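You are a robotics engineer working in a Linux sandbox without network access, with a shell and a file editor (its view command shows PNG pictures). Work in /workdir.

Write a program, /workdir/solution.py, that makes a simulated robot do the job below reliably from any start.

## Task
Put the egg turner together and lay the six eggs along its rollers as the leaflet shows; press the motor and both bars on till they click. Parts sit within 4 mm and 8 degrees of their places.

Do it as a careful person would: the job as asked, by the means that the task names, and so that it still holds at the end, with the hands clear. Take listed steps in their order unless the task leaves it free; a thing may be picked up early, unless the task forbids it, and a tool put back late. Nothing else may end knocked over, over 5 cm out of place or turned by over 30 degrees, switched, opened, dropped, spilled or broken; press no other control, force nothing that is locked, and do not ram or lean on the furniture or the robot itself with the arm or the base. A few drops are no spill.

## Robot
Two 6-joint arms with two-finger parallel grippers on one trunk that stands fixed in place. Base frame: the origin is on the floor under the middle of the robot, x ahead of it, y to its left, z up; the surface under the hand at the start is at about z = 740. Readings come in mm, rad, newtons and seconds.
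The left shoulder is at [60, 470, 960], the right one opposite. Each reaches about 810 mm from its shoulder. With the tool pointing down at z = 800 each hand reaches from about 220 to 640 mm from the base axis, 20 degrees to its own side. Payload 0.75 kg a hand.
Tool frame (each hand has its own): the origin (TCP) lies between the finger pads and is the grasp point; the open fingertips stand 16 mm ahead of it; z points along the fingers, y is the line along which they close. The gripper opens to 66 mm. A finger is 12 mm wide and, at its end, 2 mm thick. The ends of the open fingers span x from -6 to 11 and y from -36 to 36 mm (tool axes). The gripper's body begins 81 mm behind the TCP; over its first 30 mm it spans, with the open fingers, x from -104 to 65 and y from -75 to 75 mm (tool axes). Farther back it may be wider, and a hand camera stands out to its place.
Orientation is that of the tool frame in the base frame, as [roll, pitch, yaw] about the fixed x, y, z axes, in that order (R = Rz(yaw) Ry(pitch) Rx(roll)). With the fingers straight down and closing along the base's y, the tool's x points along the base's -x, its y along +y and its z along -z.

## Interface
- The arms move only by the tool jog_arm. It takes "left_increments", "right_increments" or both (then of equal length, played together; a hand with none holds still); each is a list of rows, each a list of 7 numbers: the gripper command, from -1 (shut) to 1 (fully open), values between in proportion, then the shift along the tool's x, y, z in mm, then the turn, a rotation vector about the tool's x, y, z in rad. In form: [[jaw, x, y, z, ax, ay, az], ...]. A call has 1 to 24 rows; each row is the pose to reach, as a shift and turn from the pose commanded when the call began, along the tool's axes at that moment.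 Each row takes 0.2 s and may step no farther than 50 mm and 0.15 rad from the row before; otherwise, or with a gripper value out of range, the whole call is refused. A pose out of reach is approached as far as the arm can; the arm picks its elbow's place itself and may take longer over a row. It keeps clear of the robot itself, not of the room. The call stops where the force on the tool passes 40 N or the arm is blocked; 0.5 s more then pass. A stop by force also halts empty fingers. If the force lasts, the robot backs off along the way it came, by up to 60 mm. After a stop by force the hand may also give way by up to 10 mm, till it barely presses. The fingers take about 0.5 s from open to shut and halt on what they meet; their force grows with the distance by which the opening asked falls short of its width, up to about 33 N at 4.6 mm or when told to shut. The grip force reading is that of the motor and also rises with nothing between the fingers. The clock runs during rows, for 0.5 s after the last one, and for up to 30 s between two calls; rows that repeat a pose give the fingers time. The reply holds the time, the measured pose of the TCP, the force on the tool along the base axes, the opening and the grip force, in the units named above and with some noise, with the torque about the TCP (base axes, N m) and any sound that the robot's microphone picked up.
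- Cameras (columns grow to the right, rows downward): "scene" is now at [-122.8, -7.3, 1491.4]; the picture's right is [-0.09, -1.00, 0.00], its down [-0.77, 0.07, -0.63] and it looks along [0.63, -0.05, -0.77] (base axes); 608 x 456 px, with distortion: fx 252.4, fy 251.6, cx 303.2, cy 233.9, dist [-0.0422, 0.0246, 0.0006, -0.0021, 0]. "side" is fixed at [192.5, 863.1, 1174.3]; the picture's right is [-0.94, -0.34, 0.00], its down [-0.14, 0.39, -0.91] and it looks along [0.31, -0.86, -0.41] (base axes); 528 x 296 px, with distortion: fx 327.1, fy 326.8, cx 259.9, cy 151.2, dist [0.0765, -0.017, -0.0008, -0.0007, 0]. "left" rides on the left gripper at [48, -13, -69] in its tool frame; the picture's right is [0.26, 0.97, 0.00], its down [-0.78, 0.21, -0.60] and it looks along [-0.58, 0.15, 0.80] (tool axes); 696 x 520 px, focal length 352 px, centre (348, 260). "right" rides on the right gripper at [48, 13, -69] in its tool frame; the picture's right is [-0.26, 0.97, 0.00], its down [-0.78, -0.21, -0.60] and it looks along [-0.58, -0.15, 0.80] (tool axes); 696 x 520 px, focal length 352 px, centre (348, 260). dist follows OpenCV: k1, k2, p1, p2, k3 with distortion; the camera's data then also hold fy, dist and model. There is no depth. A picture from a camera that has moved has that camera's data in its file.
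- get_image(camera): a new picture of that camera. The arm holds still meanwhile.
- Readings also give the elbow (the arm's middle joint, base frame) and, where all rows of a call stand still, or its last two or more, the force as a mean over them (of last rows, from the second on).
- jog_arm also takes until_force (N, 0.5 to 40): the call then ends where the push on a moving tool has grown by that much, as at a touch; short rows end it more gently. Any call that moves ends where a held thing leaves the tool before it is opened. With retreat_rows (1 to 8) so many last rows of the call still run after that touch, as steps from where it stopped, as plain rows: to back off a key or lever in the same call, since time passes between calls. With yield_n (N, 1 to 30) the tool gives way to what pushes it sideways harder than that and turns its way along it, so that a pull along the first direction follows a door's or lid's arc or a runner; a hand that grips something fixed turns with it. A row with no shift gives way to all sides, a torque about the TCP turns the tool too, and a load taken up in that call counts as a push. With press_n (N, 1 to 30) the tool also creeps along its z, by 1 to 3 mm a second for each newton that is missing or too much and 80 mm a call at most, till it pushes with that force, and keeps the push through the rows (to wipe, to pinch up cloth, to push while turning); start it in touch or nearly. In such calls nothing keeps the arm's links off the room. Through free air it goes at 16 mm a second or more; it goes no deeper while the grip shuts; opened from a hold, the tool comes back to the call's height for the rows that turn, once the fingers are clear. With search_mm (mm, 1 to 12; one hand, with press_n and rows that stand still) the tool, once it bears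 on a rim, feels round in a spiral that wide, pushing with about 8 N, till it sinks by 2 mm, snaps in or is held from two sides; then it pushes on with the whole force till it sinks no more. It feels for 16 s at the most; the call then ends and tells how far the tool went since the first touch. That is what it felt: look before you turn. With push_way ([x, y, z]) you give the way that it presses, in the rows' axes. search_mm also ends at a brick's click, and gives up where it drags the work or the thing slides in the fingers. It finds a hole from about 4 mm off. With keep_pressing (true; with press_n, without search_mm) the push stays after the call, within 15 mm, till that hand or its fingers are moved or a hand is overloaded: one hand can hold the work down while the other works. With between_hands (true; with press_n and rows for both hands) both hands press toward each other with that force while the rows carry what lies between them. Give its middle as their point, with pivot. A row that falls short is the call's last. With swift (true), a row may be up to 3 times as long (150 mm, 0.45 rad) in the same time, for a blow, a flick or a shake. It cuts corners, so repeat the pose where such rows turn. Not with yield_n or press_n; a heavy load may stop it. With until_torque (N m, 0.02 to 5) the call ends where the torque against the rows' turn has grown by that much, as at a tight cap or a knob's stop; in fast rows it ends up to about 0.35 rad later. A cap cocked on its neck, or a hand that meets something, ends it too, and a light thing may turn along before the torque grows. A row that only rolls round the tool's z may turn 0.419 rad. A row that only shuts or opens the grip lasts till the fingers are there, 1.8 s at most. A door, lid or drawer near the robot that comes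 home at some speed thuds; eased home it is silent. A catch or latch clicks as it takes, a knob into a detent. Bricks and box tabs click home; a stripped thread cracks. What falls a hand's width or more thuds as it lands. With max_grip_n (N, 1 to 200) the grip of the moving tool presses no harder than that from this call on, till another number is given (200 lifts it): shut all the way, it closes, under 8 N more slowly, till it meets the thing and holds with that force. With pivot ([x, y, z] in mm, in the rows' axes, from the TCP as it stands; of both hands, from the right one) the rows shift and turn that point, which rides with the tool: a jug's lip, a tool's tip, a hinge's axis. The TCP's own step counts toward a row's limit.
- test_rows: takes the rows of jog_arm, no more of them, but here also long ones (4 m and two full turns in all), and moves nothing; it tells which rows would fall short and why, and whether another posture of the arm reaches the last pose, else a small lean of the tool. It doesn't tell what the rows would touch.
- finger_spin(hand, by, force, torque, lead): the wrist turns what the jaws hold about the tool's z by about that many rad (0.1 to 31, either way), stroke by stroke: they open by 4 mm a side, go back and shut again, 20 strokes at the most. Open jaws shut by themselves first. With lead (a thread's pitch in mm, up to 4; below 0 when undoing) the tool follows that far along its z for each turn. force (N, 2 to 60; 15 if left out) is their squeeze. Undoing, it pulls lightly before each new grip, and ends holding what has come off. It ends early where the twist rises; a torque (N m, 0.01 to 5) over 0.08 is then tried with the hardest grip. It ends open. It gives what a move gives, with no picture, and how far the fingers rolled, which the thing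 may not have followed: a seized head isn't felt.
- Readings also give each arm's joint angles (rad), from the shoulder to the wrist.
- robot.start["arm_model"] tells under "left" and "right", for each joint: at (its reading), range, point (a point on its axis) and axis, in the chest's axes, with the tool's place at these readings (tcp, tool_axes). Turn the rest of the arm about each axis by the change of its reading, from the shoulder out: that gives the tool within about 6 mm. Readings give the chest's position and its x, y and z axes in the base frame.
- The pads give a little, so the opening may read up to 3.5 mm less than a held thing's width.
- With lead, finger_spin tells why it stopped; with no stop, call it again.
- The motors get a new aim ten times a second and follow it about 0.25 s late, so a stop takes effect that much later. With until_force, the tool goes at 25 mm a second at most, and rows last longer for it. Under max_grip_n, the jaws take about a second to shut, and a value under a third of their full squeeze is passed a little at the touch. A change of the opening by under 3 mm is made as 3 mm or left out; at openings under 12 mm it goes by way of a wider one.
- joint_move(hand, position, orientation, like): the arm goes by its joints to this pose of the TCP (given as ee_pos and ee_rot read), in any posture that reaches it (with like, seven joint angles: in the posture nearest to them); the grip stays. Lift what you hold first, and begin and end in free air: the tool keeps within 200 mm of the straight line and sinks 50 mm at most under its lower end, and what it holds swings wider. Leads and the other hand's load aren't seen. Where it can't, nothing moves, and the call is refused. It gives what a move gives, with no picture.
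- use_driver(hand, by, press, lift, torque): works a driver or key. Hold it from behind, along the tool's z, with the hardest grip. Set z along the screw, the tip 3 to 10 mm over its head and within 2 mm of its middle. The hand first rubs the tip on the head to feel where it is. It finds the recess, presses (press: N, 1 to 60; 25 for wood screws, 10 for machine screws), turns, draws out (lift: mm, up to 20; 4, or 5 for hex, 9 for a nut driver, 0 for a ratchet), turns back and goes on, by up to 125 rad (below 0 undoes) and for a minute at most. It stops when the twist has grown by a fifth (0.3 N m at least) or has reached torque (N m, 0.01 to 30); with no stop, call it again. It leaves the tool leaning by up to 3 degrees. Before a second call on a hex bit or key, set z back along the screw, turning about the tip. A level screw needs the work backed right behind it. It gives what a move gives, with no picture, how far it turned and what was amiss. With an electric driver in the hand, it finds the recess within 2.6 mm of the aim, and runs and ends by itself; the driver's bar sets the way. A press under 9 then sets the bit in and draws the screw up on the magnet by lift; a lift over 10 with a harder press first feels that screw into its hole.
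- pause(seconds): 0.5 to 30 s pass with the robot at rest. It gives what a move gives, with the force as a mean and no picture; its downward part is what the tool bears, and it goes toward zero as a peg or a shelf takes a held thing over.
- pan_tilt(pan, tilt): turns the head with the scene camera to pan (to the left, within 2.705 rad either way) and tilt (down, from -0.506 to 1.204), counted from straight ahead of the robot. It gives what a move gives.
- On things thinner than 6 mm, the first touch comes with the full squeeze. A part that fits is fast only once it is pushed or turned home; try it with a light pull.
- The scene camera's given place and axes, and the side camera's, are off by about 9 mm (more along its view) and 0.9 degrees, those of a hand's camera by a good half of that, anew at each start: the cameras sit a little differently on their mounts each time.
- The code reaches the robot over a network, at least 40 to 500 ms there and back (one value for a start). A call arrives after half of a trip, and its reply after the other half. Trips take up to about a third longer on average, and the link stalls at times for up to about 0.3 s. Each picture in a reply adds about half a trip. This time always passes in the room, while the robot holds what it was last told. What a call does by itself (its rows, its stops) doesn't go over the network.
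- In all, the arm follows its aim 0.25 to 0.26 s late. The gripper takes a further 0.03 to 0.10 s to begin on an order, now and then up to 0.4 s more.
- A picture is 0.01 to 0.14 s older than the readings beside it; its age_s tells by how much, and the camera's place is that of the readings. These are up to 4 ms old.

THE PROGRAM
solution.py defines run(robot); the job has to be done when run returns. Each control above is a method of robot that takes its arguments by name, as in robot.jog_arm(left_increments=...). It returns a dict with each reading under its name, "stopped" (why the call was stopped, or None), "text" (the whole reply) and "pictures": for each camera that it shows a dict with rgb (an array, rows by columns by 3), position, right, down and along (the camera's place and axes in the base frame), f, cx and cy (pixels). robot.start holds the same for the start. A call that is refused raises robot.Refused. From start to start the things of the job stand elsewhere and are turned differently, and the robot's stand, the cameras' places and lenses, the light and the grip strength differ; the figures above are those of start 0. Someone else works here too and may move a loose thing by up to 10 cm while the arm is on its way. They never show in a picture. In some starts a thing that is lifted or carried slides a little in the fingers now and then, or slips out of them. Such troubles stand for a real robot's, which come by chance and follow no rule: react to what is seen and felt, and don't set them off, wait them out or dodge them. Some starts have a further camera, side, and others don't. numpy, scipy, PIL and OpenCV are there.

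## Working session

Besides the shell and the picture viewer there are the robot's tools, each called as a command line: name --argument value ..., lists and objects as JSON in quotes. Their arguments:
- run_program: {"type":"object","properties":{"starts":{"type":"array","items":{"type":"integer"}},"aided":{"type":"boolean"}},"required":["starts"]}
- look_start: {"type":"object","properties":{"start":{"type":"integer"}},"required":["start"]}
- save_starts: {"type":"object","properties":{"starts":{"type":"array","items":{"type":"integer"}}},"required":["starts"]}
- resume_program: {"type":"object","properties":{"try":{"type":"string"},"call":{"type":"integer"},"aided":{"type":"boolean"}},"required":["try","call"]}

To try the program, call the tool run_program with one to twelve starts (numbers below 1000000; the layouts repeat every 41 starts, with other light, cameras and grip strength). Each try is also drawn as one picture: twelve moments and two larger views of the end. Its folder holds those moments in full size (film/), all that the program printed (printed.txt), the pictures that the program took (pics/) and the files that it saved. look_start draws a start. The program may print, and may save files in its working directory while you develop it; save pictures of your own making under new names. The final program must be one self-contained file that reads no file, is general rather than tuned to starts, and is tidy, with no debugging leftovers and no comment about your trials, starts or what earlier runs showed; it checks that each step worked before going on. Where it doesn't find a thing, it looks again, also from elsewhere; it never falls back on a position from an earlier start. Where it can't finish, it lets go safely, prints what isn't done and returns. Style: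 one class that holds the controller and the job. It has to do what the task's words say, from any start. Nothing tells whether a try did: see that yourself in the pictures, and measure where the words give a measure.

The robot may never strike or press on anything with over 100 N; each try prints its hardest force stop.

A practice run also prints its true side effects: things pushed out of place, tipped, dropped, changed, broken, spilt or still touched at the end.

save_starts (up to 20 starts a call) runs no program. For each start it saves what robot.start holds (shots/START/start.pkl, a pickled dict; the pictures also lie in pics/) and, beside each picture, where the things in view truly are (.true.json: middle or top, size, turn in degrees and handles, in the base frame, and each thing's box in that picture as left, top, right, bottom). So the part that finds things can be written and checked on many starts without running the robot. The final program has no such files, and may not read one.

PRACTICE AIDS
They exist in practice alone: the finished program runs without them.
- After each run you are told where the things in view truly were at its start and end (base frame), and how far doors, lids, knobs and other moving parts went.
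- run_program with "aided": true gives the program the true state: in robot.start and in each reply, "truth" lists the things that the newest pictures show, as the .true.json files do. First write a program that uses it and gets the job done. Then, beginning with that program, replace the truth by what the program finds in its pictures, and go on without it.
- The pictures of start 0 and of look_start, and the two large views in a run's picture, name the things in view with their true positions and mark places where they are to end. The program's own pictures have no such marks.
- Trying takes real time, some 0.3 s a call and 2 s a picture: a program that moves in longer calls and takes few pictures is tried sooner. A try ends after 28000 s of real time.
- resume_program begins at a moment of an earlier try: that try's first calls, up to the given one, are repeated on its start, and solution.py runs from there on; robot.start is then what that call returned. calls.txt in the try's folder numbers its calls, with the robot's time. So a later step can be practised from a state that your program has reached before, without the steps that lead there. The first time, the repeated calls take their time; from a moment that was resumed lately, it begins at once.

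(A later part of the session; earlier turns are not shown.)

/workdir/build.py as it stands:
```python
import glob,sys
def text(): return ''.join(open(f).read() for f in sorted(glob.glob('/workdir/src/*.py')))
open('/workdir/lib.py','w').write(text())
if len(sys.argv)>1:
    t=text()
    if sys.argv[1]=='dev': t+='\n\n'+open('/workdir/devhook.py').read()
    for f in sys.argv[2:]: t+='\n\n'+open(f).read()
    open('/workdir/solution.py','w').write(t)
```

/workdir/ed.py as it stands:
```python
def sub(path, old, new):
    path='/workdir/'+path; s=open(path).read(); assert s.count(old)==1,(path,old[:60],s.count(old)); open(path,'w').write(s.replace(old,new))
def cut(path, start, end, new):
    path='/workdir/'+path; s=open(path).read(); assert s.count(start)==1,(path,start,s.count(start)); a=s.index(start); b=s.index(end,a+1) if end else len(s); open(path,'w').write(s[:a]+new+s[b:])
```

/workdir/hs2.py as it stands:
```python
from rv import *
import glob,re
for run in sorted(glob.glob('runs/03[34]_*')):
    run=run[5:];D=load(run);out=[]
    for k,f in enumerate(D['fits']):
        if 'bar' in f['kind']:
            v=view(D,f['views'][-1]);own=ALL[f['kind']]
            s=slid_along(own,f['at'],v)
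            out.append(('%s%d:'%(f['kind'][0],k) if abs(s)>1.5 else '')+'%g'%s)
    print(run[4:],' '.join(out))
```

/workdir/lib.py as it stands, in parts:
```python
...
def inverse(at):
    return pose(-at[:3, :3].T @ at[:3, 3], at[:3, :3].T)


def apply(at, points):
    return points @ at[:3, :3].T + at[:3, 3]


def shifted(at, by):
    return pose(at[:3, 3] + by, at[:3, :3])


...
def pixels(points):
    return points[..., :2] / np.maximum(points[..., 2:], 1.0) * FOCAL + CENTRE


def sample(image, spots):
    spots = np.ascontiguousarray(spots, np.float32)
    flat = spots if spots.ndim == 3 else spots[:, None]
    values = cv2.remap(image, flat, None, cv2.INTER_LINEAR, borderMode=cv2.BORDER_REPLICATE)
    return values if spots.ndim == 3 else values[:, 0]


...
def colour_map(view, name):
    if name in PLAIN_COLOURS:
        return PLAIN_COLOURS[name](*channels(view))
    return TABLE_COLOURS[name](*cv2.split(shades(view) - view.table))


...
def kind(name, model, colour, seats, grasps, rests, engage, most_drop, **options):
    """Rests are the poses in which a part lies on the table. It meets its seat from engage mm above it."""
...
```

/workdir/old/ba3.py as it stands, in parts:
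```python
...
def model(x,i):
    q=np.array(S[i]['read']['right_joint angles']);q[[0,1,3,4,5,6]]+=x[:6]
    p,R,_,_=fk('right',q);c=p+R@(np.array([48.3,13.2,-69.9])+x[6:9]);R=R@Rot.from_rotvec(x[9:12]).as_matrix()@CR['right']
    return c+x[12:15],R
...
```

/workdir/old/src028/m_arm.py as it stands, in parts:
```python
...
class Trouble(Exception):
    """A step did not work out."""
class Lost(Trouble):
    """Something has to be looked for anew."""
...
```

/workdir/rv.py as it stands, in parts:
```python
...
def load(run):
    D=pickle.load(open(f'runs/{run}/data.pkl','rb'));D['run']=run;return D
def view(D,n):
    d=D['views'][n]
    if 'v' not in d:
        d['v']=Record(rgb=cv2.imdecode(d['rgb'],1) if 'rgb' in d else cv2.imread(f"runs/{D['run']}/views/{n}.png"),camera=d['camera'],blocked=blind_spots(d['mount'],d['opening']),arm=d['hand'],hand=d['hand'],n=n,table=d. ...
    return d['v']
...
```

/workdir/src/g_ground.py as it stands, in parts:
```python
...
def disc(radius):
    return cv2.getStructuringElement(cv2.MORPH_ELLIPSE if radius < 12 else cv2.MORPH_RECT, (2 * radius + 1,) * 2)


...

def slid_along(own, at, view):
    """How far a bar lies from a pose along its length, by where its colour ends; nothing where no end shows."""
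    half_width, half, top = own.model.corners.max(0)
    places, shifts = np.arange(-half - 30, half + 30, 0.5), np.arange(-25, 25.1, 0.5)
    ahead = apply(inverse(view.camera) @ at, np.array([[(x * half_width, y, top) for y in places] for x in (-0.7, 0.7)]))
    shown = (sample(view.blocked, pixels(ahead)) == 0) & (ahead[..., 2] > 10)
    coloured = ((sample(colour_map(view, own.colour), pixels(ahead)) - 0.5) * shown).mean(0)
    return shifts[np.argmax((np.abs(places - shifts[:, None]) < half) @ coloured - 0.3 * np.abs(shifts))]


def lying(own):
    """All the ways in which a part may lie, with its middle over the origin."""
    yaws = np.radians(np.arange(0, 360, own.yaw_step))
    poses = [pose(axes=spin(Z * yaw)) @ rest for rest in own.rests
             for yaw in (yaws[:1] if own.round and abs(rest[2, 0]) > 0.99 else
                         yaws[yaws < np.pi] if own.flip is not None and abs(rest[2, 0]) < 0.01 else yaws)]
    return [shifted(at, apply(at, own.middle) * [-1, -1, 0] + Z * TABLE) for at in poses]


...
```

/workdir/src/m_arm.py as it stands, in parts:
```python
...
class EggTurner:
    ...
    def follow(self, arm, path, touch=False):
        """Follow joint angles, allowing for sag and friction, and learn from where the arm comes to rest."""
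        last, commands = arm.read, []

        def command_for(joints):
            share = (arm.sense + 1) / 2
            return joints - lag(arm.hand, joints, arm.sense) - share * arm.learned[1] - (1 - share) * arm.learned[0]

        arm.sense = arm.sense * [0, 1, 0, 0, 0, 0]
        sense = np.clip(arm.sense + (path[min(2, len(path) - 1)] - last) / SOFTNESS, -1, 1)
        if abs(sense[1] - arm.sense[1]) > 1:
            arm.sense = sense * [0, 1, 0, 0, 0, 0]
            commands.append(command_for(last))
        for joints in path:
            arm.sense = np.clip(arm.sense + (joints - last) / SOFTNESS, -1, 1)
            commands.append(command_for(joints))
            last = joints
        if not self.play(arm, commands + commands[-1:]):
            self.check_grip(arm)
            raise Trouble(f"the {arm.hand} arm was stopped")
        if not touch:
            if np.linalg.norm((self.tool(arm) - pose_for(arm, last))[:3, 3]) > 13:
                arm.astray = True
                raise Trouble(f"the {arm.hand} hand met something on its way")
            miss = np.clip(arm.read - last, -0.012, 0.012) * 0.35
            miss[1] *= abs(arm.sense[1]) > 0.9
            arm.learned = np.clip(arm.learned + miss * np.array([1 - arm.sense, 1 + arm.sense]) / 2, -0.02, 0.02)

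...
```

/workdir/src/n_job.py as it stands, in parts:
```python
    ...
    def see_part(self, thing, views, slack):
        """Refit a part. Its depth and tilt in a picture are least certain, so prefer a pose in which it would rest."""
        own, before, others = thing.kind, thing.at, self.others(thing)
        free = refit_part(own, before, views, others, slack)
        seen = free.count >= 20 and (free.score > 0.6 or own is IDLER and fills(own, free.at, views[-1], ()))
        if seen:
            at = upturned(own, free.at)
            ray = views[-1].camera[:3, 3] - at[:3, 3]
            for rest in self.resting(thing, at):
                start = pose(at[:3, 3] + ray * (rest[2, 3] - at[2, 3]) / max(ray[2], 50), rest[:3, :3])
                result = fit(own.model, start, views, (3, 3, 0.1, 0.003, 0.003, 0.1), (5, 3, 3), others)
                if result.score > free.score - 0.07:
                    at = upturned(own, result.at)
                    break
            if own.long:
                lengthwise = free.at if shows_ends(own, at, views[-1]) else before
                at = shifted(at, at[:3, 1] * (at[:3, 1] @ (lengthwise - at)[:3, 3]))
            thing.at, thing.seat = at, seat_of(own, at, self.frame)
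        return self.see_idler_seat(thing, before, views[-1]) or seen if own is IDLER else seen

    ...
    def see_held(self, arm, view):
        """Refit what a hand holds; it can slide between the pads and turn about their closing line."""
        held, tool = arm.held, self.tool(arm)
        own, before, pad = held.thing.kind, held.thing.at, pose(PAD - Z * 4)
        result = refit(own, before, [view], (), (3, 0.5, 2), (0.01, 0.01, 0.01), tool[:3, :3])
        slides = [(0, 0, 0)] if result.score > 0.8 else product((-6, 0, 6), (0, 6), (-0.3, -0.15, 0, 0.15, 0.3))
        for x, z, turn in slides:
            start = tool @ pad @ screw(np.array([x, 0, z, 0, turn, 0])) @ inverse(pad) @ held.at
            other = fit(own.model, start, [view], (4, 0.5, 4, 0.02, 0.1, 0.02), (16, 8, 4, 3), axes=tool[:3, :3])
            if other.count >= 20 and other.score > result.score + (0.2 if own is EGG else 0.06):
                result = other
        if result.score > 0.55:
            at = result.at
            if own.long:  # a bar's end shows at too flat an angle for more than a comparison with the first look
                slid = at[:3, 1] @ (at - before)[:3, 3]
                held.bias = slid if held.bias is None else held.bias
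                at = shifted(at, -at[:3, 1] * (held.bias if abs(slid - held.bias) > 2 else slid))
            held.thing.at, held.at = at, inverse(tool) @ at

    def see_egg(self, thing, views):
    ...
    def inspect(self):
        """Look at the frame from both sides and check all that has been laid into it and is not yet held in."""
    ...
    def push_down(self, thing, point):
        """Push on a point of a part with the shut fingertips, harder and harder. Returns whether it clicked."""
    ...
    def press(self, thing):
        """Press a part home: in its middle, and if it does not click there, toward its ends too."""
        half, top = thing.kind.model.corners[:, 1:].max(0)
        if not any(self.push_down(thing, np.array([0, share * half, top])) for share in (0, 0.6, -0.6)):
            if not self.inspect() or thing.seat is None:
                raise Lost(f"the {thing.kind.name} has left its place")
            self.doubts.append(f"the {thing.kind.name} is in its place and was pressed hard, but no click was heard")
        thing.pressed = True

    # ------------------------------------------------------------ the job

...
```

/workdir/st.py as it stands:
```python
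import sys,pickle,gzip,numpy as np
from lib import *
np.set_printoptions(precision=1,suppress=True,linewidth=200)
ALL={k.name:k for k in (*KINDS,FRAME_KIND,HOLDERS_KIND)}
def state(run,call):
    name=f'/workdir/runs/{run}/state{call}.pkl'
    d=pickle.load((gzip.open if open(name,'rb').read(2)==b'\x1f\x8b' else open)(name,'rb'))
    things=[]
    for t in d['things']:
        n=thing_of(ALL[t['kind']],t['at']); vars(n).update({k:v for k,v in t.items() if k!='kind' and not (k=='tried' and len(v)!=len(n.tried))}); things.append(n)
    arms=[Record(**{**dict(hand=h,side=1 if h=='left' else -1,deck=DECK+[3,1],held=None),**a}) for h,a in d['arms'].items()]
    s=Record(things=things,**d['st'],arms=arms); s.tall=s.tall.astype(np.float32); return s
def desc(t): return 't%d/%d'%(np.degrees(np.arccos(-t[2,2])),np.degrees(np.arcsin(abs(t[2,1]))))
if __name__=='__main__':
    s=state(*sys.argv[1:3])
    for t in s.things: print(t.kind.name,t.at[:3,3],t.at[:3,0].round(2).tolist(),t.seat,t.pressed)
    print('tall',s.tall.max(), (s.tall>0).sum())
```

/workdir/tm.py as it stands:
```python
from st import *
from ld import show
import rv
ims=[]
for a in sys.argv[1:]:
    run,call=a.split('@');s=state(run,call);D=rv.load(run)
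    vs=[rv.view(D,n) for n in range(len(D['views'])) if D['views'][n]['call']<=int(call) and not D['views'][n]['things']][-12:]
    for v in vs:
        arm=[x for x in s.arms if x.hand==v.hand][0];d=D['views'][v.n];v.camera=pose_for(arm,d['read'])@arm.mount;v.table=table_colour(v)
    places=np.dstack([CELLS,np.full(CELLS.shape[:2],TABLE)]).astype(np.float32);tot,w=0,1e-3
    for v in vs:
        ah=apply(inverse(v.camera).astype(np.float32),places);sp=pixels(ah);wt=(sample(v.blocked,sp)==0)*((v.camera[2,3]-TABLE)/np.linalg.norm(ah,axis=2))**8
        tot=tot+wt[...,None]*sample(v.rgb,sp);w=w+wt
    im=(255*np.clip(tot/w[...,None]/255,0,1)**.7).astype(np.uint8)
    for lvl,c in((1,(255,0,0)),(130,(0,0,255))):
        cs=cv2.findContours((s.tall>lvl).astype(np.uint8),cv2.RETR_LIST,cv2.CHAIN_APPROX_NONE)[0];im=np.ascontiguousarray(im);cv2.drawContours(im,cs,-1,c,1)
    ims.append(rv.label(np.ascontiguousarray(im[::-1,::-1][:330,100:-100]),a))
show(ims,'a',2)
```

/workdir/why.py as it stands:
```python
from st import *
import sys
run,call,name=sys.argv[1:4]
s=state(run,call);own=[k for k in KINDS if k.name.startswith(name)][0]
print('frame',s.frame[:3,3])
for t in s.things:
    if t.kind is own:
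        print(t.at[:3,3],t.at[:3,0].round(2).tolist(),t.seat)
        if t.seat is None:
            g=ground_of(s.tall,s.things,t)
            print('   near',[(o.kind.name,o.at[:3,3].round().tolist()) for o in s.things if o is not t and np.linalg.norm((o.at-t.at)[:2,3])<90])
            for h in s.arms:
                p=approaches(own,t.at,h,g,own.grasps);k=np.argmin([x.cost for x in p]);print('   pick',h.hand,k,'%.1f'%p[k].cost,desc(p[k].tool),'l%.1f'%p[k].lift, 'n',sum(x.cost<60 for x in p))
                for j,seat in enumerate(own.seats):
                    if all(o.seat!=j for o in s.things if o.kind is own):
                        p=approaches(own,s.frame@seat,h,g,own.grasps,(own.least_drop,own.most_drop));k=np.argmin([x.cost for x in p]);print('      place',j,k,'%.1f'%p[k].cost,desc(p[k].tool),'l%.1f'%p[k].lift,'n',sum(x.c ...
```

View /workdir/v/a.png

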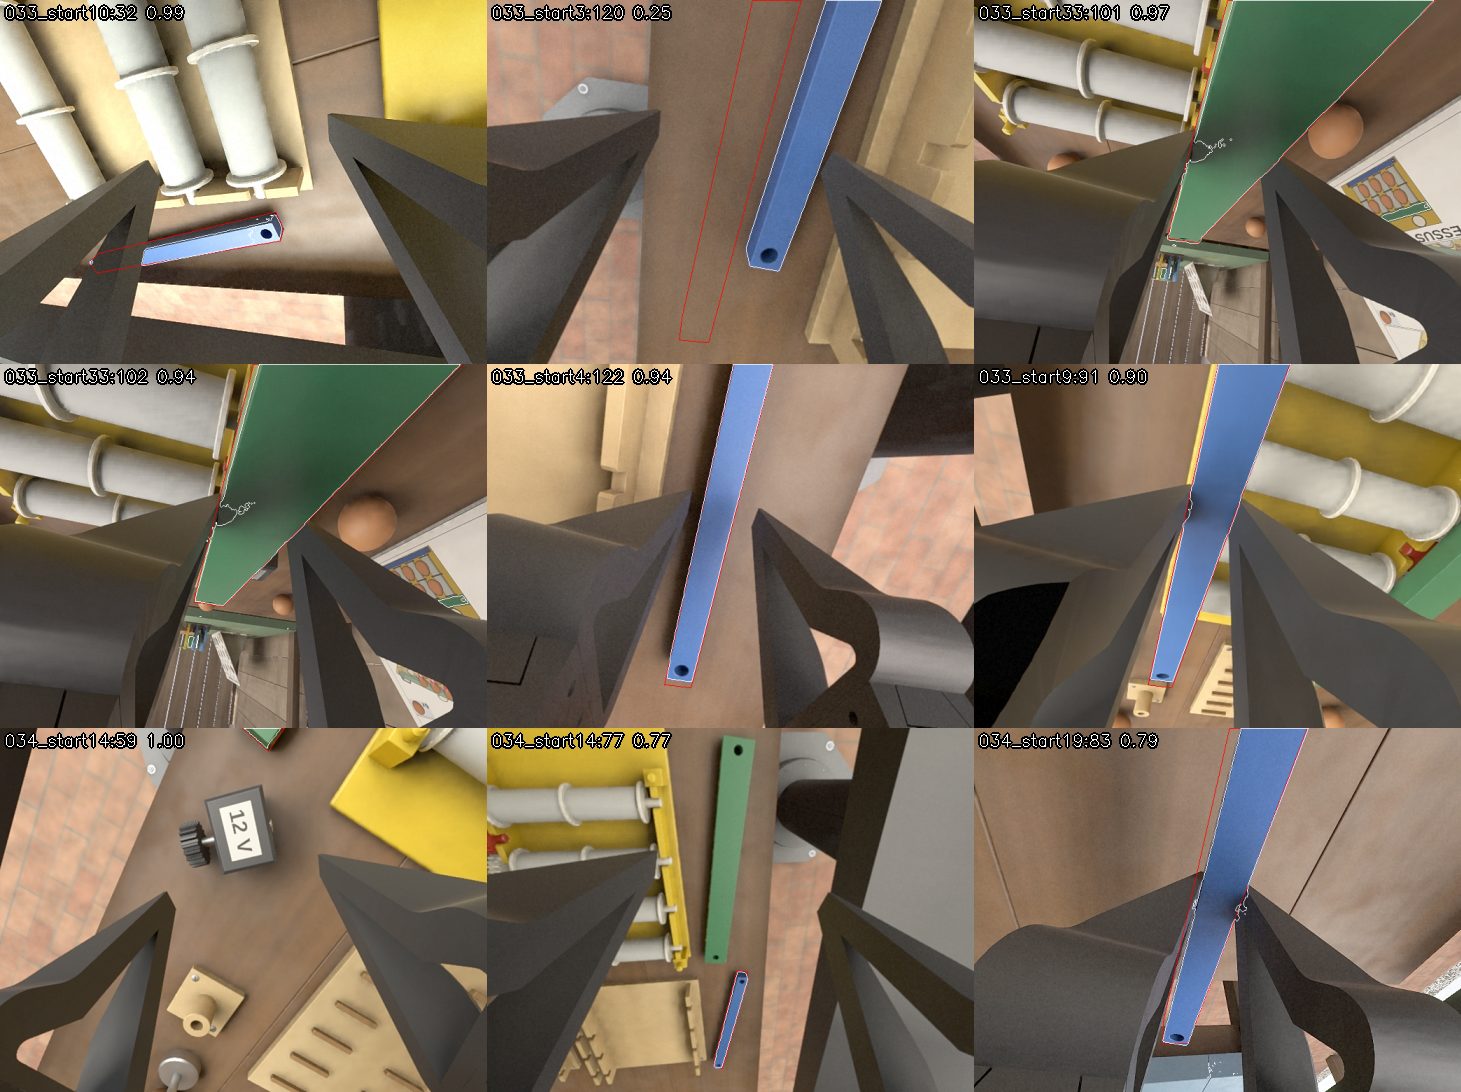

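```bash
cd /workdir && python - <<'E'
from ed import *
cut('src/g_ground.py','def slid_along','def lying(own):','''def slid_along(own, at, view):
    """How far a bar lies from a pose along its length, where its colour plainly ends elsewhere."""
    half_width, half, top = own.model.corners.max(0)
    places, shifts = np.arange(-half - 30, half + 30, 0.5), np.arange(-25, 25.1, 0.5)
    lines = [[(x * half_width, y, z) for y in places] for x in (-0.7, 0.7) for z in (0, top)]
    ahead = apply(inverse(view.camera) @ at, np.array(lines))
    spots = pixels(ahead)
    shown = (sample(view.blocked, spots) == 0) & (ahead[..., 2] > 10)
    coloured = np.where(shown, sample(colour_map(view, own.colour), spots), 2).reshape(2, 2, -1).min(1)
    votes = np.where(coloured < 2, 2 * coloured - 1, 0).mean(0) * np.linalg.norm(np.gradient(spots[1], axis=0), axis=1)
    gains = (np.abs(places - shifts[:, None]) < half) @ votes - 9 * (shifts != 0) - 0.2 * np.abs(shifts)
    return shifts[gains.argmax()]


''')
sub('src/n_job.py','''                at = shifted(at, at[:3, 1] * (at[:3, 1] @ (lengthwise - at)[:3, 3]))
''','''                at = shifted(at, at[:3, 1] * (at[:3, 1] @ (lengthwise - at)[:3, 3]))
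                at = shifted(at, at[:3, 1] * slid_along(own, at, views[-1]))
''')
sub('src/n_job.py','''        slides = [(0, 0, 0)] if result.score > 0.8 else product((-6, 0, 6), (0, 6), (-0.3, -0.15, 0, 0.15, 0.3))
        for x, z, turn in slides:''','''        slides = product([0] if own.long else (0, -6, 6), (0, 6), (0, -0.15, 0.15, -0.3, 0.3))
        for x, z, turn in [(0, 0, 0)] if result.score > 0.8 else slides:''')
sub('src/n_job.py','''                at = shifted(at, -at[:3, 1] * (held.bias if abs(slid - held.bias) > 2 else slid))
''','''                at = shifted(at, -at[:3, 1] * (held.bias if abs(slid - held.bias) > 2 else slid))
                at = shifted(at, at[:3, 1] * slid_along(own, at, view))
''')
sub('src/m_arm.py','''        if not touch:
            if np.linalg''','''        if not (touch or arm.astray):
            if np.linalg''')
cut('src/n_job.py','''        if not any(self.push_down(thing''','''    # ------------------------------------------------------------ the job''','''        for share in (0, 0.6, -0.6):
            if self.push_down(thing, np.array([0, share * half, top])):
                break
            if not self.inspect():
                raise Lost("the frame is not where it was")
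            if thing.seat is None:
                raise Trouble(f"the {thing.kind.name} is not in its place")
        else:
            self.doubts.append(f"the {thing.kind.name} is in its place and was pressed hard, but no click was heard")
        thing.pressed = True

''')
E
python build.py; python hs2.py | sed 's/ 0//g'; sed -n '/PLAN at call 163 /,/PLAN at call 212 /p' runs/034_start13/log.txt | sed 's/^ *//' | grep -v "^see_\|^-> \|^miss\|^#\|^travel\|^glide\|^look\|^set_jaws" | cut -c1-170 | head -50; python why.py 034_start13 212 idler;  python why.py 034_start15 188 idler
```

```text
start10 n32:25
start21 w95:-18.5
start3 w113:-25 n120:-25
start33
start39
start4 w115:25 w116:25 w117:25 n123:-19 n124:-19 n125:-19.5
start7 n93:-25 n94:-25 n95:-25
start9
start0
start11 w86:-6.5
start13 
start14 w81:-18 w82:-17.5 w84:-17.5 w85:-17.5 w86:-17.5 w87:-18 w88:-17.5
start15 
start19 w73:-25 w74:-25 w75:-25 w76:-25 w77:-25
start2
start29 w82:-25 w84:15.5
PLAN at call 163 idler gear move(left idler gear[636.2 121.1 753.8] [422.6 -19.6 761.4] g11 c10.3 pick2.3 o43 place0.5 l0.5) seatNone 1.9s
pick move(left idler gear[636.2 121.1 753.8] [422.6 -19.6 761.4] g11 c10.3 pick2.3 o43 place0.5 l0.5) seatNone (t=366)
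recognise idler gear[636.2 121.1 753.8] V38 (t=395)
refit F21 idler gear V38 s0.12 n103 [-2.3  3.   5. ] [1.9 3.8 2.8]
refit F22 idler gear V38 s0.12 n103 [-2.3  3.   5. ] [1.9 3.8 2.8]
SEEN False idler gear[636.2 121.1 753.8] x [-0.89, 0.45, -0.09] seat None TRUE [706, 45, 753] yaw 151 tilt 95
!! the idler gear is not where it was
!! STEP Lost the idler gear is not where it was 
survey (t=395)
inspect (t=395)
refit F23 idler gear V39 s0.83 n53 [ 0.   0.2 -0.8] [ 0.  -0.5  0.7]
SEEN True idler gear[521.9 -28.5 768. ] x [1.0, 0.02, -0.0] seat 2 TRUE [525, -30, 768] yaw 90 tilt 34
refit F24 idler gear V39 s0.84 n63 [-0.  -0.  -0.7] [0.  0.2 1.1]
SEEN True idler gear[520.8 -84.6 768. ] x [1.0, 0.02, -0.0] seat 1 TRUE [524, -86, 768] yaw 90 tilt 11
overview (t=422)
find_parts [V41,V42,V43,V44,V45,V46,V47,V48,V49,V50,V51] (t=486)
FOUND wide bar[290.7 -94.8 740.8] x [-1.0, 0.04, -0.01] TRUE [293, -94, 747] yaw -93 tilt 0
FOUND narrow bar[295.8 184.5 740.1] x [-0.98, 0.22, -0.0] 
FOUND roller[438.6 103.1 769.7] x [1.0, 0.01, -0.0] TRUE [443, 102, 768] yaw -90 tilt 8
FOUND roller[527.5 350.3 759.9] x [0.99, 0.15, 0.0] TRUE [534, 349, 758] yaw -82 tilt 0
FOUND roller[437.8 199.2 769.6] x [1.0, 0.01, -0.0] TRUE [443, 198, 768] yaw -90 tilt 8
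FOUND roller[437.5 248.1 769.9] x [1.0, 0.01, 0.0] TRUE [443, 247, 768] yaw -90 tilt 8
FOUND egg[ 644.9 -166.4  761.3] x [-0.86, -0.51, 0.03] TRUE [648, -168, 760] yaw 120 tilt 0 pitch 0
FOUND egg[ 645.6 -291.9  760.3] x [-0.52, 0.85, -0.07] TRUE [647, -294, 759] yaw -167 tilt 133 pitch 13
FOUND egg[ 658.6 -246.   760.6] x [-1.0, 0.04, -0.08] TRUE [661, -248, 759] yaw -3 tilt 90 pitch 14
FOUND egg[ 501.2 -339.   768.1] x [0.17, -0.99, 0.0] TRUE [502, -340, 768] yaw -170 tilt 0 pitch 0
FOUND egg[ 408.6 -280.   760.2] x [-0.99, 0.04, -0.1] TRUE [410, -280, 759] yaw 86 tilt 14 pitch 4
FOUND egg[ 303.4 -306.5  760.3] x [0.1, -1.0, -0.0] TRUE [305, -306, 760] yaw -174 tilt 0 pitch 0
FOUND idler gear[703.3  47.1 753.2] x [0.45, 0.89, 0.02] TRUE [706, 45, 753] yaw 151 tilt 95
FOUND motor[ 429.3 -527.4  740.7] x [0.41, -0.91, 0.01] TRUE [424, -517, 761] yaw -156 tilt 0
FOUND thermometer[ 405.1 -437.6  765.9] x [0.01, -0.02, 1.0] TRUE [406, -438, 758] yaw 88 tilt 0
PLAN at call 212 idler gear None 1.9s
frame [462.9 -99.4 740. ]
[521.9 -28.5 768. ] [1.0, 0.02, -0.0] 2
[520.8 -84.6 768. ] [1.0, 0.02, -0.0] 1
[703.3  47.1 753.2] [0.45, 0.89, 0.02] None
   near []
   pick left 0 inf t1/1 l0.0 n 0
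      place 0 0 inf t0/0 l0.0 n 0
   pick right 0 inf t1/1 l0.0 n 0
      place 0 2 0.3 t7/0 l1.0 n 24
frame [458.1 -98.5 740. ]
[517.2 -84.1 769.5] [1.0, 0.02, 0.0] 1
[687.6 222.8 755.6] [-0.14, 0.68, -0.72] None
   near []
   pick left 8 141.9 t48/36 l12.9 n 0
      place 0 0 inf t0/0 l0.0 n 0
   pick right 0 inf t46/46 l0.0 n 0
      place 0 2 0.3 t7/0 l1.0 n 24
[514.5 -28.1 768. ] [1.0, 0.0, -0.0] 2
```

```bash
cd /workdir && python - <<'E'
from ed import *
cut('src/g_ground.py','    lines = [[(x * half_width','    gains = (np','''    ahead = apply(inverse(view.camera) @ at, np.array([[(0, y, z) for y in places] for z in (0, top)]))
    spots = pixels(ahead)
    shown = ((sample(view.blocked, spots) == 0) & (ahead[..., 2] > 10)).all(0)
    coloured = sample(cv2.dilate(colour_map(view, own.colour), disc(1)), spots).min(0)
    votes = (2 * coloured - 1) * shown * np.linalg.norm(np.gradient(spots[1], axis=0), axis=1)
''')
sub('src/g_ground.py','''    ahead = apply(inverse(view.camera) @ at, np.array([[(0, y, z) for y in places] for z in (0, top)]))
''','''    lines = np.array([[(x * half_width, y, z) for y in places] for x in (-0.7, 0.7) for z in (0, top)])
    ahead = apply(inverse(view.camera) @ at, lines)
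''')
sub('src/g_ground.py','''sample(cv2.dilate(colour_map(view, own.colour), disc(1)), spots).min(0)''','''sample(colour_map(view, own.colour), spots).reshape(2, 2, -1).min(1).max(0)''')
E
python build.py; python hs2.py | sed 's/ 0//g'; sed -n '/PLAN at call 187 /,/PLAN at call 228 /p' runs/034_start11/log.txt | sed 's/^ *//' | grep -v "^see_\|^-> \|^look" | cut -c1-250 | head -70
```

```text
start10 n32:25
start21 w76:-25
start3 n120:-25
start33
start39
start4
start7
start9
start0
start11
start13 
start14
start15 
start19
start2
start29 w82:-10 w84:15.5
PLAN at call 187 idler gear move(left idler gear[715.8 276.6 753.7] [470.2 519.  753.4] g20 c15.7 pick1.7 o41 place0.8 l0.5) seatNone 2.4s
pick move(left idler gear[715.8 276.6 753.7] [470.2 519.  753.4] g20 c15.7 pick1.7 o41 place0.8 l0.5) seatNone (t=450)
set_jaws left 66.00 (t=450)
#188 jog_arm l 1 F [ 1.6 -2.1 -2.4] w 66.0 0.0  
glide left <[529.2  13.3 865. ] t21> (t=453)
#189 jog_arm l 7 F [-0.8  0.9 -2.7] w 66.0 0.1  
miss [ 0.3 -0.6  1. ] [ 1.2 -0.3 -1.1]
travel left <[681.4 278.6 865. ] t33> (t=455)
#190 jog_arm l 21 F [ 9.6 -4.1 -1.1] w 66.0 0.2  
miss [-0.9 -0.4  2.4] [-0.5 -0.7 -0.8]
glide left <[681.4 278.6 813. ] t33> (t=460)
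#191 jog_arm l 10 F [ 0.1 -0.8  1.9] w 66.0 0.0  
miss [0.2 0.3 1.2] [-0.2  0.3 -0.8]
recognise idler gear[715.8 276.6 753.7] V59 (t=463)
refit F13 idler gear V59 s0.70 n103 [-0.   0.8 -0.3] [ 0.9 -4.8  0.7]
refit F14 idler gear V59 s0.70 n103 [-0.   0.8 -0.3] [ 0.9 -4.8  0.7]
SEEN True idler gear[716.1 277.5 753.4] x [-0.98, -0.19, -0.0] seat None TRUE [706, 278, 753] yaw 101 tilt 56
glide left <[681.5 279.1 901.5] t33> (t=463)
#193 jog_arm l 12 F [ 2.4 -1.1 -2.9] w 66.0 0.0  
miss [-0.3 -0.7 -0.5] [-1.8 -1.9 -4.8]
travel left <[712.1 278.5 901.5] t30> (t=467)
#194 jog_arm l 12 F [-12.3   5.3  -1.2] w 66.0 0.1  
miss [-0.3 -0.2  0. ] [-1.1  5.1 -0.3]
glide left <[712.1 278.5 796.9] t30> (t=470)
#195 jog_arm l 12 F [ 9.1 -5.5  4.9] w 65.8 0.1 stopped in row 12 (left hand): the force on the tool passed its limit at 40 N (the readings are from after the stops so far: 1, the hardest at 40 N
!! the left arm was stopped
!! the left arm was stopped
!! STEP Trouble the left arm was stopped 
PLAN at call 195 idler gear move(left idler gear[716.1 277.5 753.4] [470.2 519.  753.4] g20 c16.1 pick2.1 o41 place0.8 l0.5) seatNone 2.4s
pick move(left idler gear[716.1 277.5 753.4] [470.2 519.  753.4] g20 c16.1 pick2.1 o41 place0.8 l0.5) seatNone (t=473)
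set_jaws left 66.00 (t=473)
#196 jog_arm l 1 F [ 8.1 -3.4  2.9] w 65.8 0.1  stops so far: 1, the hardest at 40 N
glide left <[733.9 272.3 904.9] t39> (t=476)
#197 jog_arm l 7 F [-0.1 -0.4 -2.7] w 66.0 0.0  stops so far: 1, the hardest at 40 N
!! the left hand met something on its way
!! the left hand met something on its way
!! STEP Trouble the left hand met something on its way 
PLAN at call 197 idler gear move(left idler gear[716.1 277.5 753.4] [470.2 519.  753.4] g20 c16.1 pick2.1 o41 place0.8 l0.5) seatNone 2.4s
pick move(left idler gear[716.1 277.5 753.4] [470.2 519.  753.4] g20 c16.1 pick2.1 o41 place0.8 l0.5) seatNone (t=478)
set_jaws left 66.00 (t=478)
#198 jog_arm l 1 F [ 1.3 -0.6 -2.5] w 66.0 0.1  stops so far: 1, the hardest at 40 N
take_command left (t=481)
#199 joint_move l 0 F [-5.2  1.3 -1.9] w 66.0 0.0  stops so far: 1, the hardest at 40 N
travel left <[683.9 279.4 905.1] t30> (t=482)
#200 jog_arm l 7 F [10.3 -3.7 -0.8] w 66.0 0.0  stops so far: 1, the hardest at 40 N
miss [-0.9 -0.3  0.4] [-8.2  1.2  4.2]
glide left <[683.9 279.4 813.9] t30> (t=484)
#201 jog_arm l 12 F [0.5 0.5 2.1] w 66.0 0.0  stops so far: 1, the hardest at 40 N
miss [ 0.3 -1.   1.2] [-1.9 -5.7  1.2]
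recognise idler gear[716.1 277.5 753.4] V60 (t=488)
refit F15 idler gear V60 s0.71 n104 [-0.6 -0.2  0.2] [ 1.1 -5.8 -1.7]
refit F16 idler gear V60 s0.71 n104 [-0.6 -0.2  0.2] [ 1.1 -5.8 -1.7]
SEEN True idler gear[716.  277.5 753.4] x [-0.98, -0.19, -0.0] seat None TRUE [706, 278, 753] yaw 101 tilt 56
glide left <[683.9 278.6 901.5] t31> (t=488)
#203 jog_arm l 12 F [ 0.1 -0.9 -2.9] w 66.0 0.0  stops so far: 1, the hardest at 40 N
miss [-1.5 -0.1 -0.4] [ 2.5  5.8 -8.8]
travel left <[712.1 278.5 901.5] t30> (t=491)
#204 jog_arm l 10 F [-13.4   3.5  -0.8] w 66.0 0.1  stops so far: 1, the hardest at 40 N
miss [0.3 0.8 0.5] [ 5.1  0.8 -0.3]
glide left <[712.1 278.5 796.9] t30> (t=494)
#205 jog_arm l 12 F [ 2.4 -1.2  2.3] w 66.0 0.0  stops so far: 1, the hardest at 40 N
miss [0.6 0.5 3. ] [ 3.3 -1.   4.3]
refit F17 idler gear V61 s0.63 n203 [-1.  -0.2  0.7] [ 1.1 -5.7 -2.5]
SEEN True idler gear[715.5 277.4 753.4] x [-0.98, -0.18, 0.0] seat None TRUE [706, 278, 753] yaw 101 tilt 56
set_jaws left 40.65 (t=497)
#207 jog_arm l 1 F [ 2.9 -1.   1.6] w 40.9 0.0  stops so far: 1, the hardest at 40 N
line_up left <[711.5 278.5 787.9] t30> [[ 3.5  0.  16. ]] 1.00 (t=498)
glide left <[711.5 278.5 792.4] t30> 
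#208 jog_arm l 3 F [-10.1   2.6   2.2] w 40.9 0.1  stops so far: 1, the hardest at 40 N
miss [-0.5  0.1  1.2] [ 1.2  1.6 -0.7]
```

```bash
cd /workdir && cat truth.py | head -20; python - <<'E'
import json,glob,numpy as np
for s in range(40):
    seen={}
    for f in glob.glob(f'shots/{s}/pics/*.true.json'):
        d=json.load(open(f))
        for t in (d if isinstance(d,list) else d.get('things',d.get('truth',[]))):
            c=t.get('centre') or t.get('middle')
            if c: seen[t['name'],tuple(c)]=t
    out=[]
    for (n,c),t in seen.items():
        r=min(np.hypot(c[0]-60,c[1]-y) for y in (470,-470))
        if r>640 and 'leaf' not in n and 'basket' not in n: out.append('%s(%d,%d,%d) r%d yaw%s tilt%s'%(n[-10:],*c,r,t.get('yaw'),t.get('tilt')))
    if out: print(s,out)
E
```

```text
import json,glob
def truth(i):
    seen={}
    for f in sorted(glob.glob(f'/workdir/shots/{i}/pics/*.true.json')):
        for t in json.load(open(f))['things']:
            seen[(t['name'],tuple(t['centre']))]=t
    return [t for k,t in sorted(seen.items())]
0 ['pullet egg(670,-171,759) r679 yaw152.0 tilt112']
1 ['idler gear(655,84,753) r709 yaw-90.0 tilt0', 'pullet egg(633,-118,760) r672 yaw64.0 tilt0']
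2 ['idler gear(624,87,753) r681 yaw-116.0 tilt0', 'pullet egg(652,-112,760) r691 yaw155.0 tilt0', 'pullet egg(694,-351,760) r645 yaw76.0 tilt0']
3 ['idler gear(591,59,752) r671 yaw-14.0 tilt49', 'pullet egg(652,-189,760) r655 yaw23.0 tilt0']
4 ['idler gear(624,-19,753) r722 yaw44.0 tilt0', 'idler gear(647,141,753) r672 yaw17.0 tilt0', 'pullet egg(637,-192,760) r640 yaw76.0 tilt0', 'pullet egg(769,-382,760) r714 yaw-14.0 tilt0']
6 ['idler gear(612,55,753) r690 yaw-177.0 tilt0', 'idler gear(622,-148,753) r647 yaw166.0 tilt0']
7 ['idler gear(644,181,753) r651 yaw-65.0 tilt0', 'pullet egg(608,-91,760) r666 yaw39.0 tilt0']
8 ['idler gear(631,55,753) r705 yaw-16.0 tilt0', 'idler gear(633,117,753) r673 yaw-6.0 tilt0', 'idler gear(651,182,753) r657 yaw-52.0 tilt0', 'pullet egg(640,-159,760) r658 yaw168.0 tilt0']
9 ['idler gear(596,78,753) r664 yaw-122.0 tilt0', 'pullet egg(588,-17,760) r695 yaw147.0 tilt0']
10 ['idler gear(585,-43,753) r676 yaw169.0 tilt0', 'idler gear(581,34,753) r679 yaw-84.0 tilt0']
11 ['idler gear(632,51,753) r709 yaw-87.0 tilt0', 'idler gear(706,278,753) r673 yaw101.0 tilt56', 'pullet egg(628,-104,760) r675 yaw-5.0 tilt0']
12 ['pullet egg(635,-95,760) r686 yaw-64.0 tilt0']
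13 ['idler gear(640,119,753) r677 yaw64.0 tilt0', 'pullet egg(648,-168,760) r661 yaw120.0 tilt0', 'pullet egg(661,-248,759) r640 yaw-3.0 tilt90']
14 ['pullet egg(646,-95,760) r695 yaw35.0 tilt0', 'pullet egg(696,-379,760) r642 yaw17.0 tilt0']
15 ['idler gear(696,221,752) r683 yaw17.0 tilt49', 'idler gear(617,-112,753) r662 yaw93.0 tilt0']
16 ['idler gear(653,224,753) r642 yaw108.0 tilt0']
17 ['idler gear(634,167,753) r649 yaw11.0 tilt0', 'idler gear(641,-94,753) r692 yaw122.0 tilt0', 'pullet egg(652,-225,760) r640 yaw-179.0 tilt0']
19 ['egg roller(600,42,758) r689 yaw166.0 tilt0']
20 ['idler gear(641,114,753) r681 yaw40.0 tilt0', 'pullet egg(640,-101,760) r687 yaw11.0 tilt0']
21 ['idler gear(583,-67,753) r660 yaw-105.0 tilt0']
22 ['idler gear(592,47,753) r679 yaw141.0 tilt0', 'idler gear(581,-23,753) r686 yaw-29.0 tilt0']
23 ['idler gear(646,191,753) r649 yaw-129.0 tilt0', 'idler gear(613,-72,753) r681 yaw93.0 tilt0', 'pullet egg(632,-157,760) r652 yaw109.0 tilt0', 'pullet egg(670,-269,759) r642 yaw86.0 tilt90']
24 ['idler gear(623,4,753) r730 yaw78.0 tilt0', 'idler gear(615,51,753) r695 yaw171.0 tilt0']
25 ['idler gear(618,72,753) r685 yaw-119.0 tilt0', 'idler gear(631,-106,753) r677 yaw-16.0 tilt0', 'pullet egg(721,-326,759) r676 yaw-22.0 tilt68', 'pullet egg(646,-185,760) r651 yaw168.0 tilt0']
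26 ['idler gear(637,-188,753) r642 yaw61.0 tilt0', 'pullet egg(706,-395,760) r650 yaw156.0 tilt0']
28 ['pullet egg(572,-41,760) r667 yaw-92.0 tilt0']
29 ['pullet egg(634,-18,760) r730 yaw16.0 tilt0']
30 ['idler gear(639,95,753) r689 yaw-30.0 tilt0', 'pullet egg(644,-202,760) r642 yaw95.0 tilt0']
31 ['pullet egg(648,-132,760) r678 yaw131.0 tilt0']
32 ['egg roller(635,167,758) r649 yaw-177.0 tilt0', 'pullet egg(651,-100,760) r697 yaw-94.0 tilt0']
33 ['pullet egg(577,24,760) r682 yaw-154.0 tilt0']
34 ['idler gear(630,118,753) r669 yaw-5.0 tilt0', 'idler gear(634,14,753) r733 yaw125.0 tilt0', 'pullet egg(641,-130,760) r673 yaw-116.0 tilt0', 'pullet egg(706,-355,760) r656 yaw-149.0 tilt0']
35 ['idler gear(563,-27,753) r670 yaw108.0 tilt0']
36 ['idler gear(651,148,753) r673 yaw38.0 tilt0', 'pullet egg(632,-97,760) r682 yaw-84.0 tilt0', 'pullet egg(654,-168,760) r666 yaw158.0 tilt0']
38 ['idler gear(621,-19,753) r719 yaw-62.0 tilt0', 'idler gear(626,163,753) r643 yaw-71.0 tilt0', 'pullet egg(629,-90,760) r684 yaw-95.0 tilt0', 'pullet egg(641,-201,760) r640 yaw20.0 tilt0']
39 ['idler gear(583,4,753) r700 yaw35.0 tilt0']
```

```bash
cd /workdir && python tm.py 034_start11@187 034_start15@188 034_start13@212 && cp v/a.png v/b.png && python rv.py 034_start11 V59 V61 V62 V63; grep -n "#19[0-9] " runs/034_start11/log.txt | cut -c1-300; sed -n 193,199p runs/034_start11/calls.txt | cut -c1-400
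```

```text
507:    #190 jog_arm l 21 F [ 9.6 -4.1 -1.1] w 66.0 0.2  
510:    #191 jog_arm l 10 F [ 0.1 -0.8  1.9] w 66.0 0.0  
523:    #193 jog_arm l 12 F [ 2.4 -1.1 -2.9] w 66.0 0.0  
526:    #194 jog_arm l 12 F [-12.3   5.3  -1.2] w 66.0 0.1  
529:    #195 jog_arm l 12 F [ 9.1 -5.5  4.9] w 65.8 0.1 stopped in row 12 (left hand): the force on the tool passed its limit at 40 N (the readings are from after the stops so far: 1, the hardest at 40 N
536:    #196 jog_arm l 1 F [ 8.1 -3.4  2.9] w 65.8 0.1  stops so far: 1, the hardest at 40 N
538:    #197 jog_arm l 7 F [-0.1 -0.4 -2.7] w 66.0 0.0  stops so far: 1, the hardest at 40 N
545:    #198 jog_arm l 1 F [ 1.3 -0.6 -2.5] w 66.0 0.1  stops so far: 1, the hardest at 40 N
547:    #199 joint_move l 0 F [-5.2  1.3 -1.9] w 66.0 0.0  stops so far: 1, the hardest at 40 N
193 466.7 s jog_arm
194 469.8 s jog_arm
195 472.7 s jog_arm
196 476.0 s jog_arm
197 478.1 s jog_arm
198 481.4 s jog_arm
199 482.3 s joint_move
```

View /workdir/v/b.png

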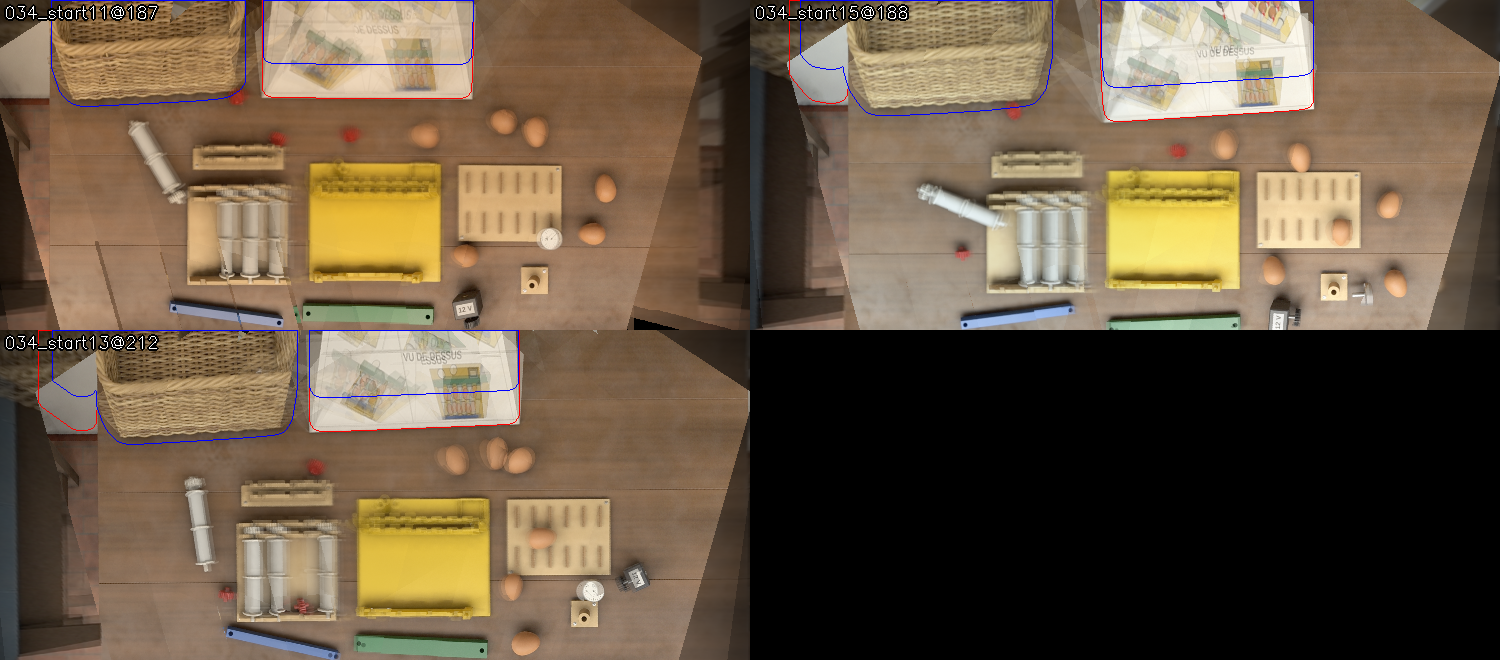

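View /workdir/v/a.png

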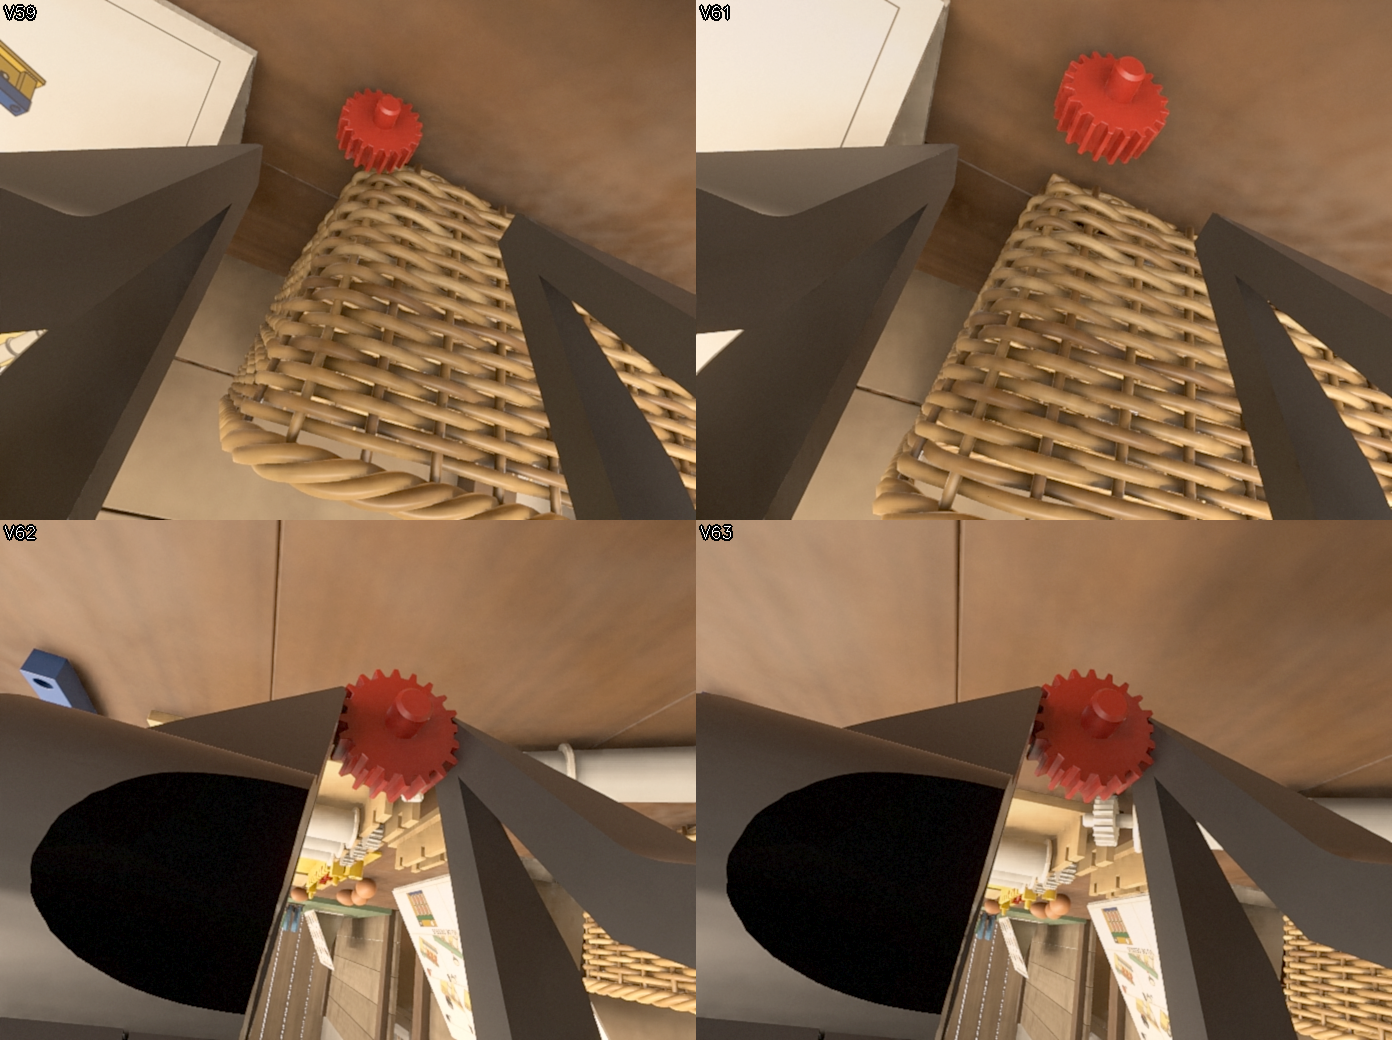

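```bash
cd /workdir && cat > th.py <<'E'
import pickle,sys,numpy as np
for run in sys.argv[1:]:
    D=pickle.load(open(f'runs/{run}/data.pkl','rb'));known=[];first=True
    for n,d in enumerate(D['views']):
        for t in d['truth'] or []:
            c=np.array(t['centre'])
            if not any(k[0]==t['name'] and np.linalg.norm(k[1]-c)<4 for k in known):
                known.append((t['name'],c))
                if d['things'] and len(d['things'])>3 and not d['held'] and (c[2]<765 and 'bar' not in t['name'] or 'bar' in t['name'] and c[2]<760): print(run,'V%d call %d'%(n,d['call']),t['name'],c,t['yaw'],t['tilt'])
E
python th.py $(ls runs | grep "^03[34]") | cut -c1-120
```

```text
033_start10 V40 call 202 idler gear [345. -25. 761.] 135.0 11
033_start21 V71 call 360 wide gear bar [232.   6. 747.] -99.0 0
033_start21 V102 call 464 wide gear bar [413. 523. 747.] -135.0 0
033_start21 V127 call 615 dial thermometer [237. -39. 759.] 18.0 0
033_start3 V29 call 102 idler gear [495. 426. 753.] 1.0 49
033_start3 V39 call 159 idler gear [391. -21. 761.] 90.0 56
033_start3 V49 call 221 idler gear [391. -39. 761.] 90.0 83
033_start3 V112 call 500 turner motor [ 485. -620.  761.] -90.0 0
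033_start33 V69 call 335 turner motor [ 409. -482.  761.] 0.0 0
033_start33 V140 call 651 dial thermometer [237. -29. 759.] 79.0 0
033_start39 V129 call 630 dial thermometer [ 514. -546.  760.] 1.0 90
033_start4 V37 call 155 idler gear [391. -19. 761.] -90.0 25
033_start4 V55 call 255 egg roller [447. 424. 758.] -2.0 53
033_start4 V192 call 872 pullet egg [ 394. -332.  759.] -98.0 26
033_start7 V66 call 302 turner motor [ 349. -147.  761.] -45.0 0
033_start7 V129 call 672 pullet egg [391. -98. 760.] 180.0 0
033_start7 V141 call 740 pullet egg [ 386. -104.  759.] 170.0 47
033_start7 V153 call 806 pullet egg [ 351. -103.  759.] -175.0 14
034_start0 V28 call 96 idler gear [392. 478. 753.] 135.0 11
034_start0 V112 call 571 dial thermometer [285.   0. 759.] 81.0 0
034_start11 V64 call 228 idler gear [463. 520. 753.] 0.0 56
034_start11 V197 call 792 dial thermometer [287. -39. 759.] -128.0 0
034_start13 V32 call 131 idler gear [391. -21. 761.] 91.0 11
034_start13 V38 call 172 idler gear [706.  45. 753.] 151.0 95
034_start14 V98 call 495 dial thermometer [282.  72. 760.] 0.0 90
034_start14 V141 call 719 pullet egg [ 405. -263.  759.] 137.0 47
034_start2 V37 call 149 idler gear [424.  82. 761.] -90.0 11
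034_start2 V99 call 527 dial thermometer [286. -41. 759.] 112.0 0
034_start2 V142 call 764 pullet egg [ 392. -244.  759.] -135.0 14
```

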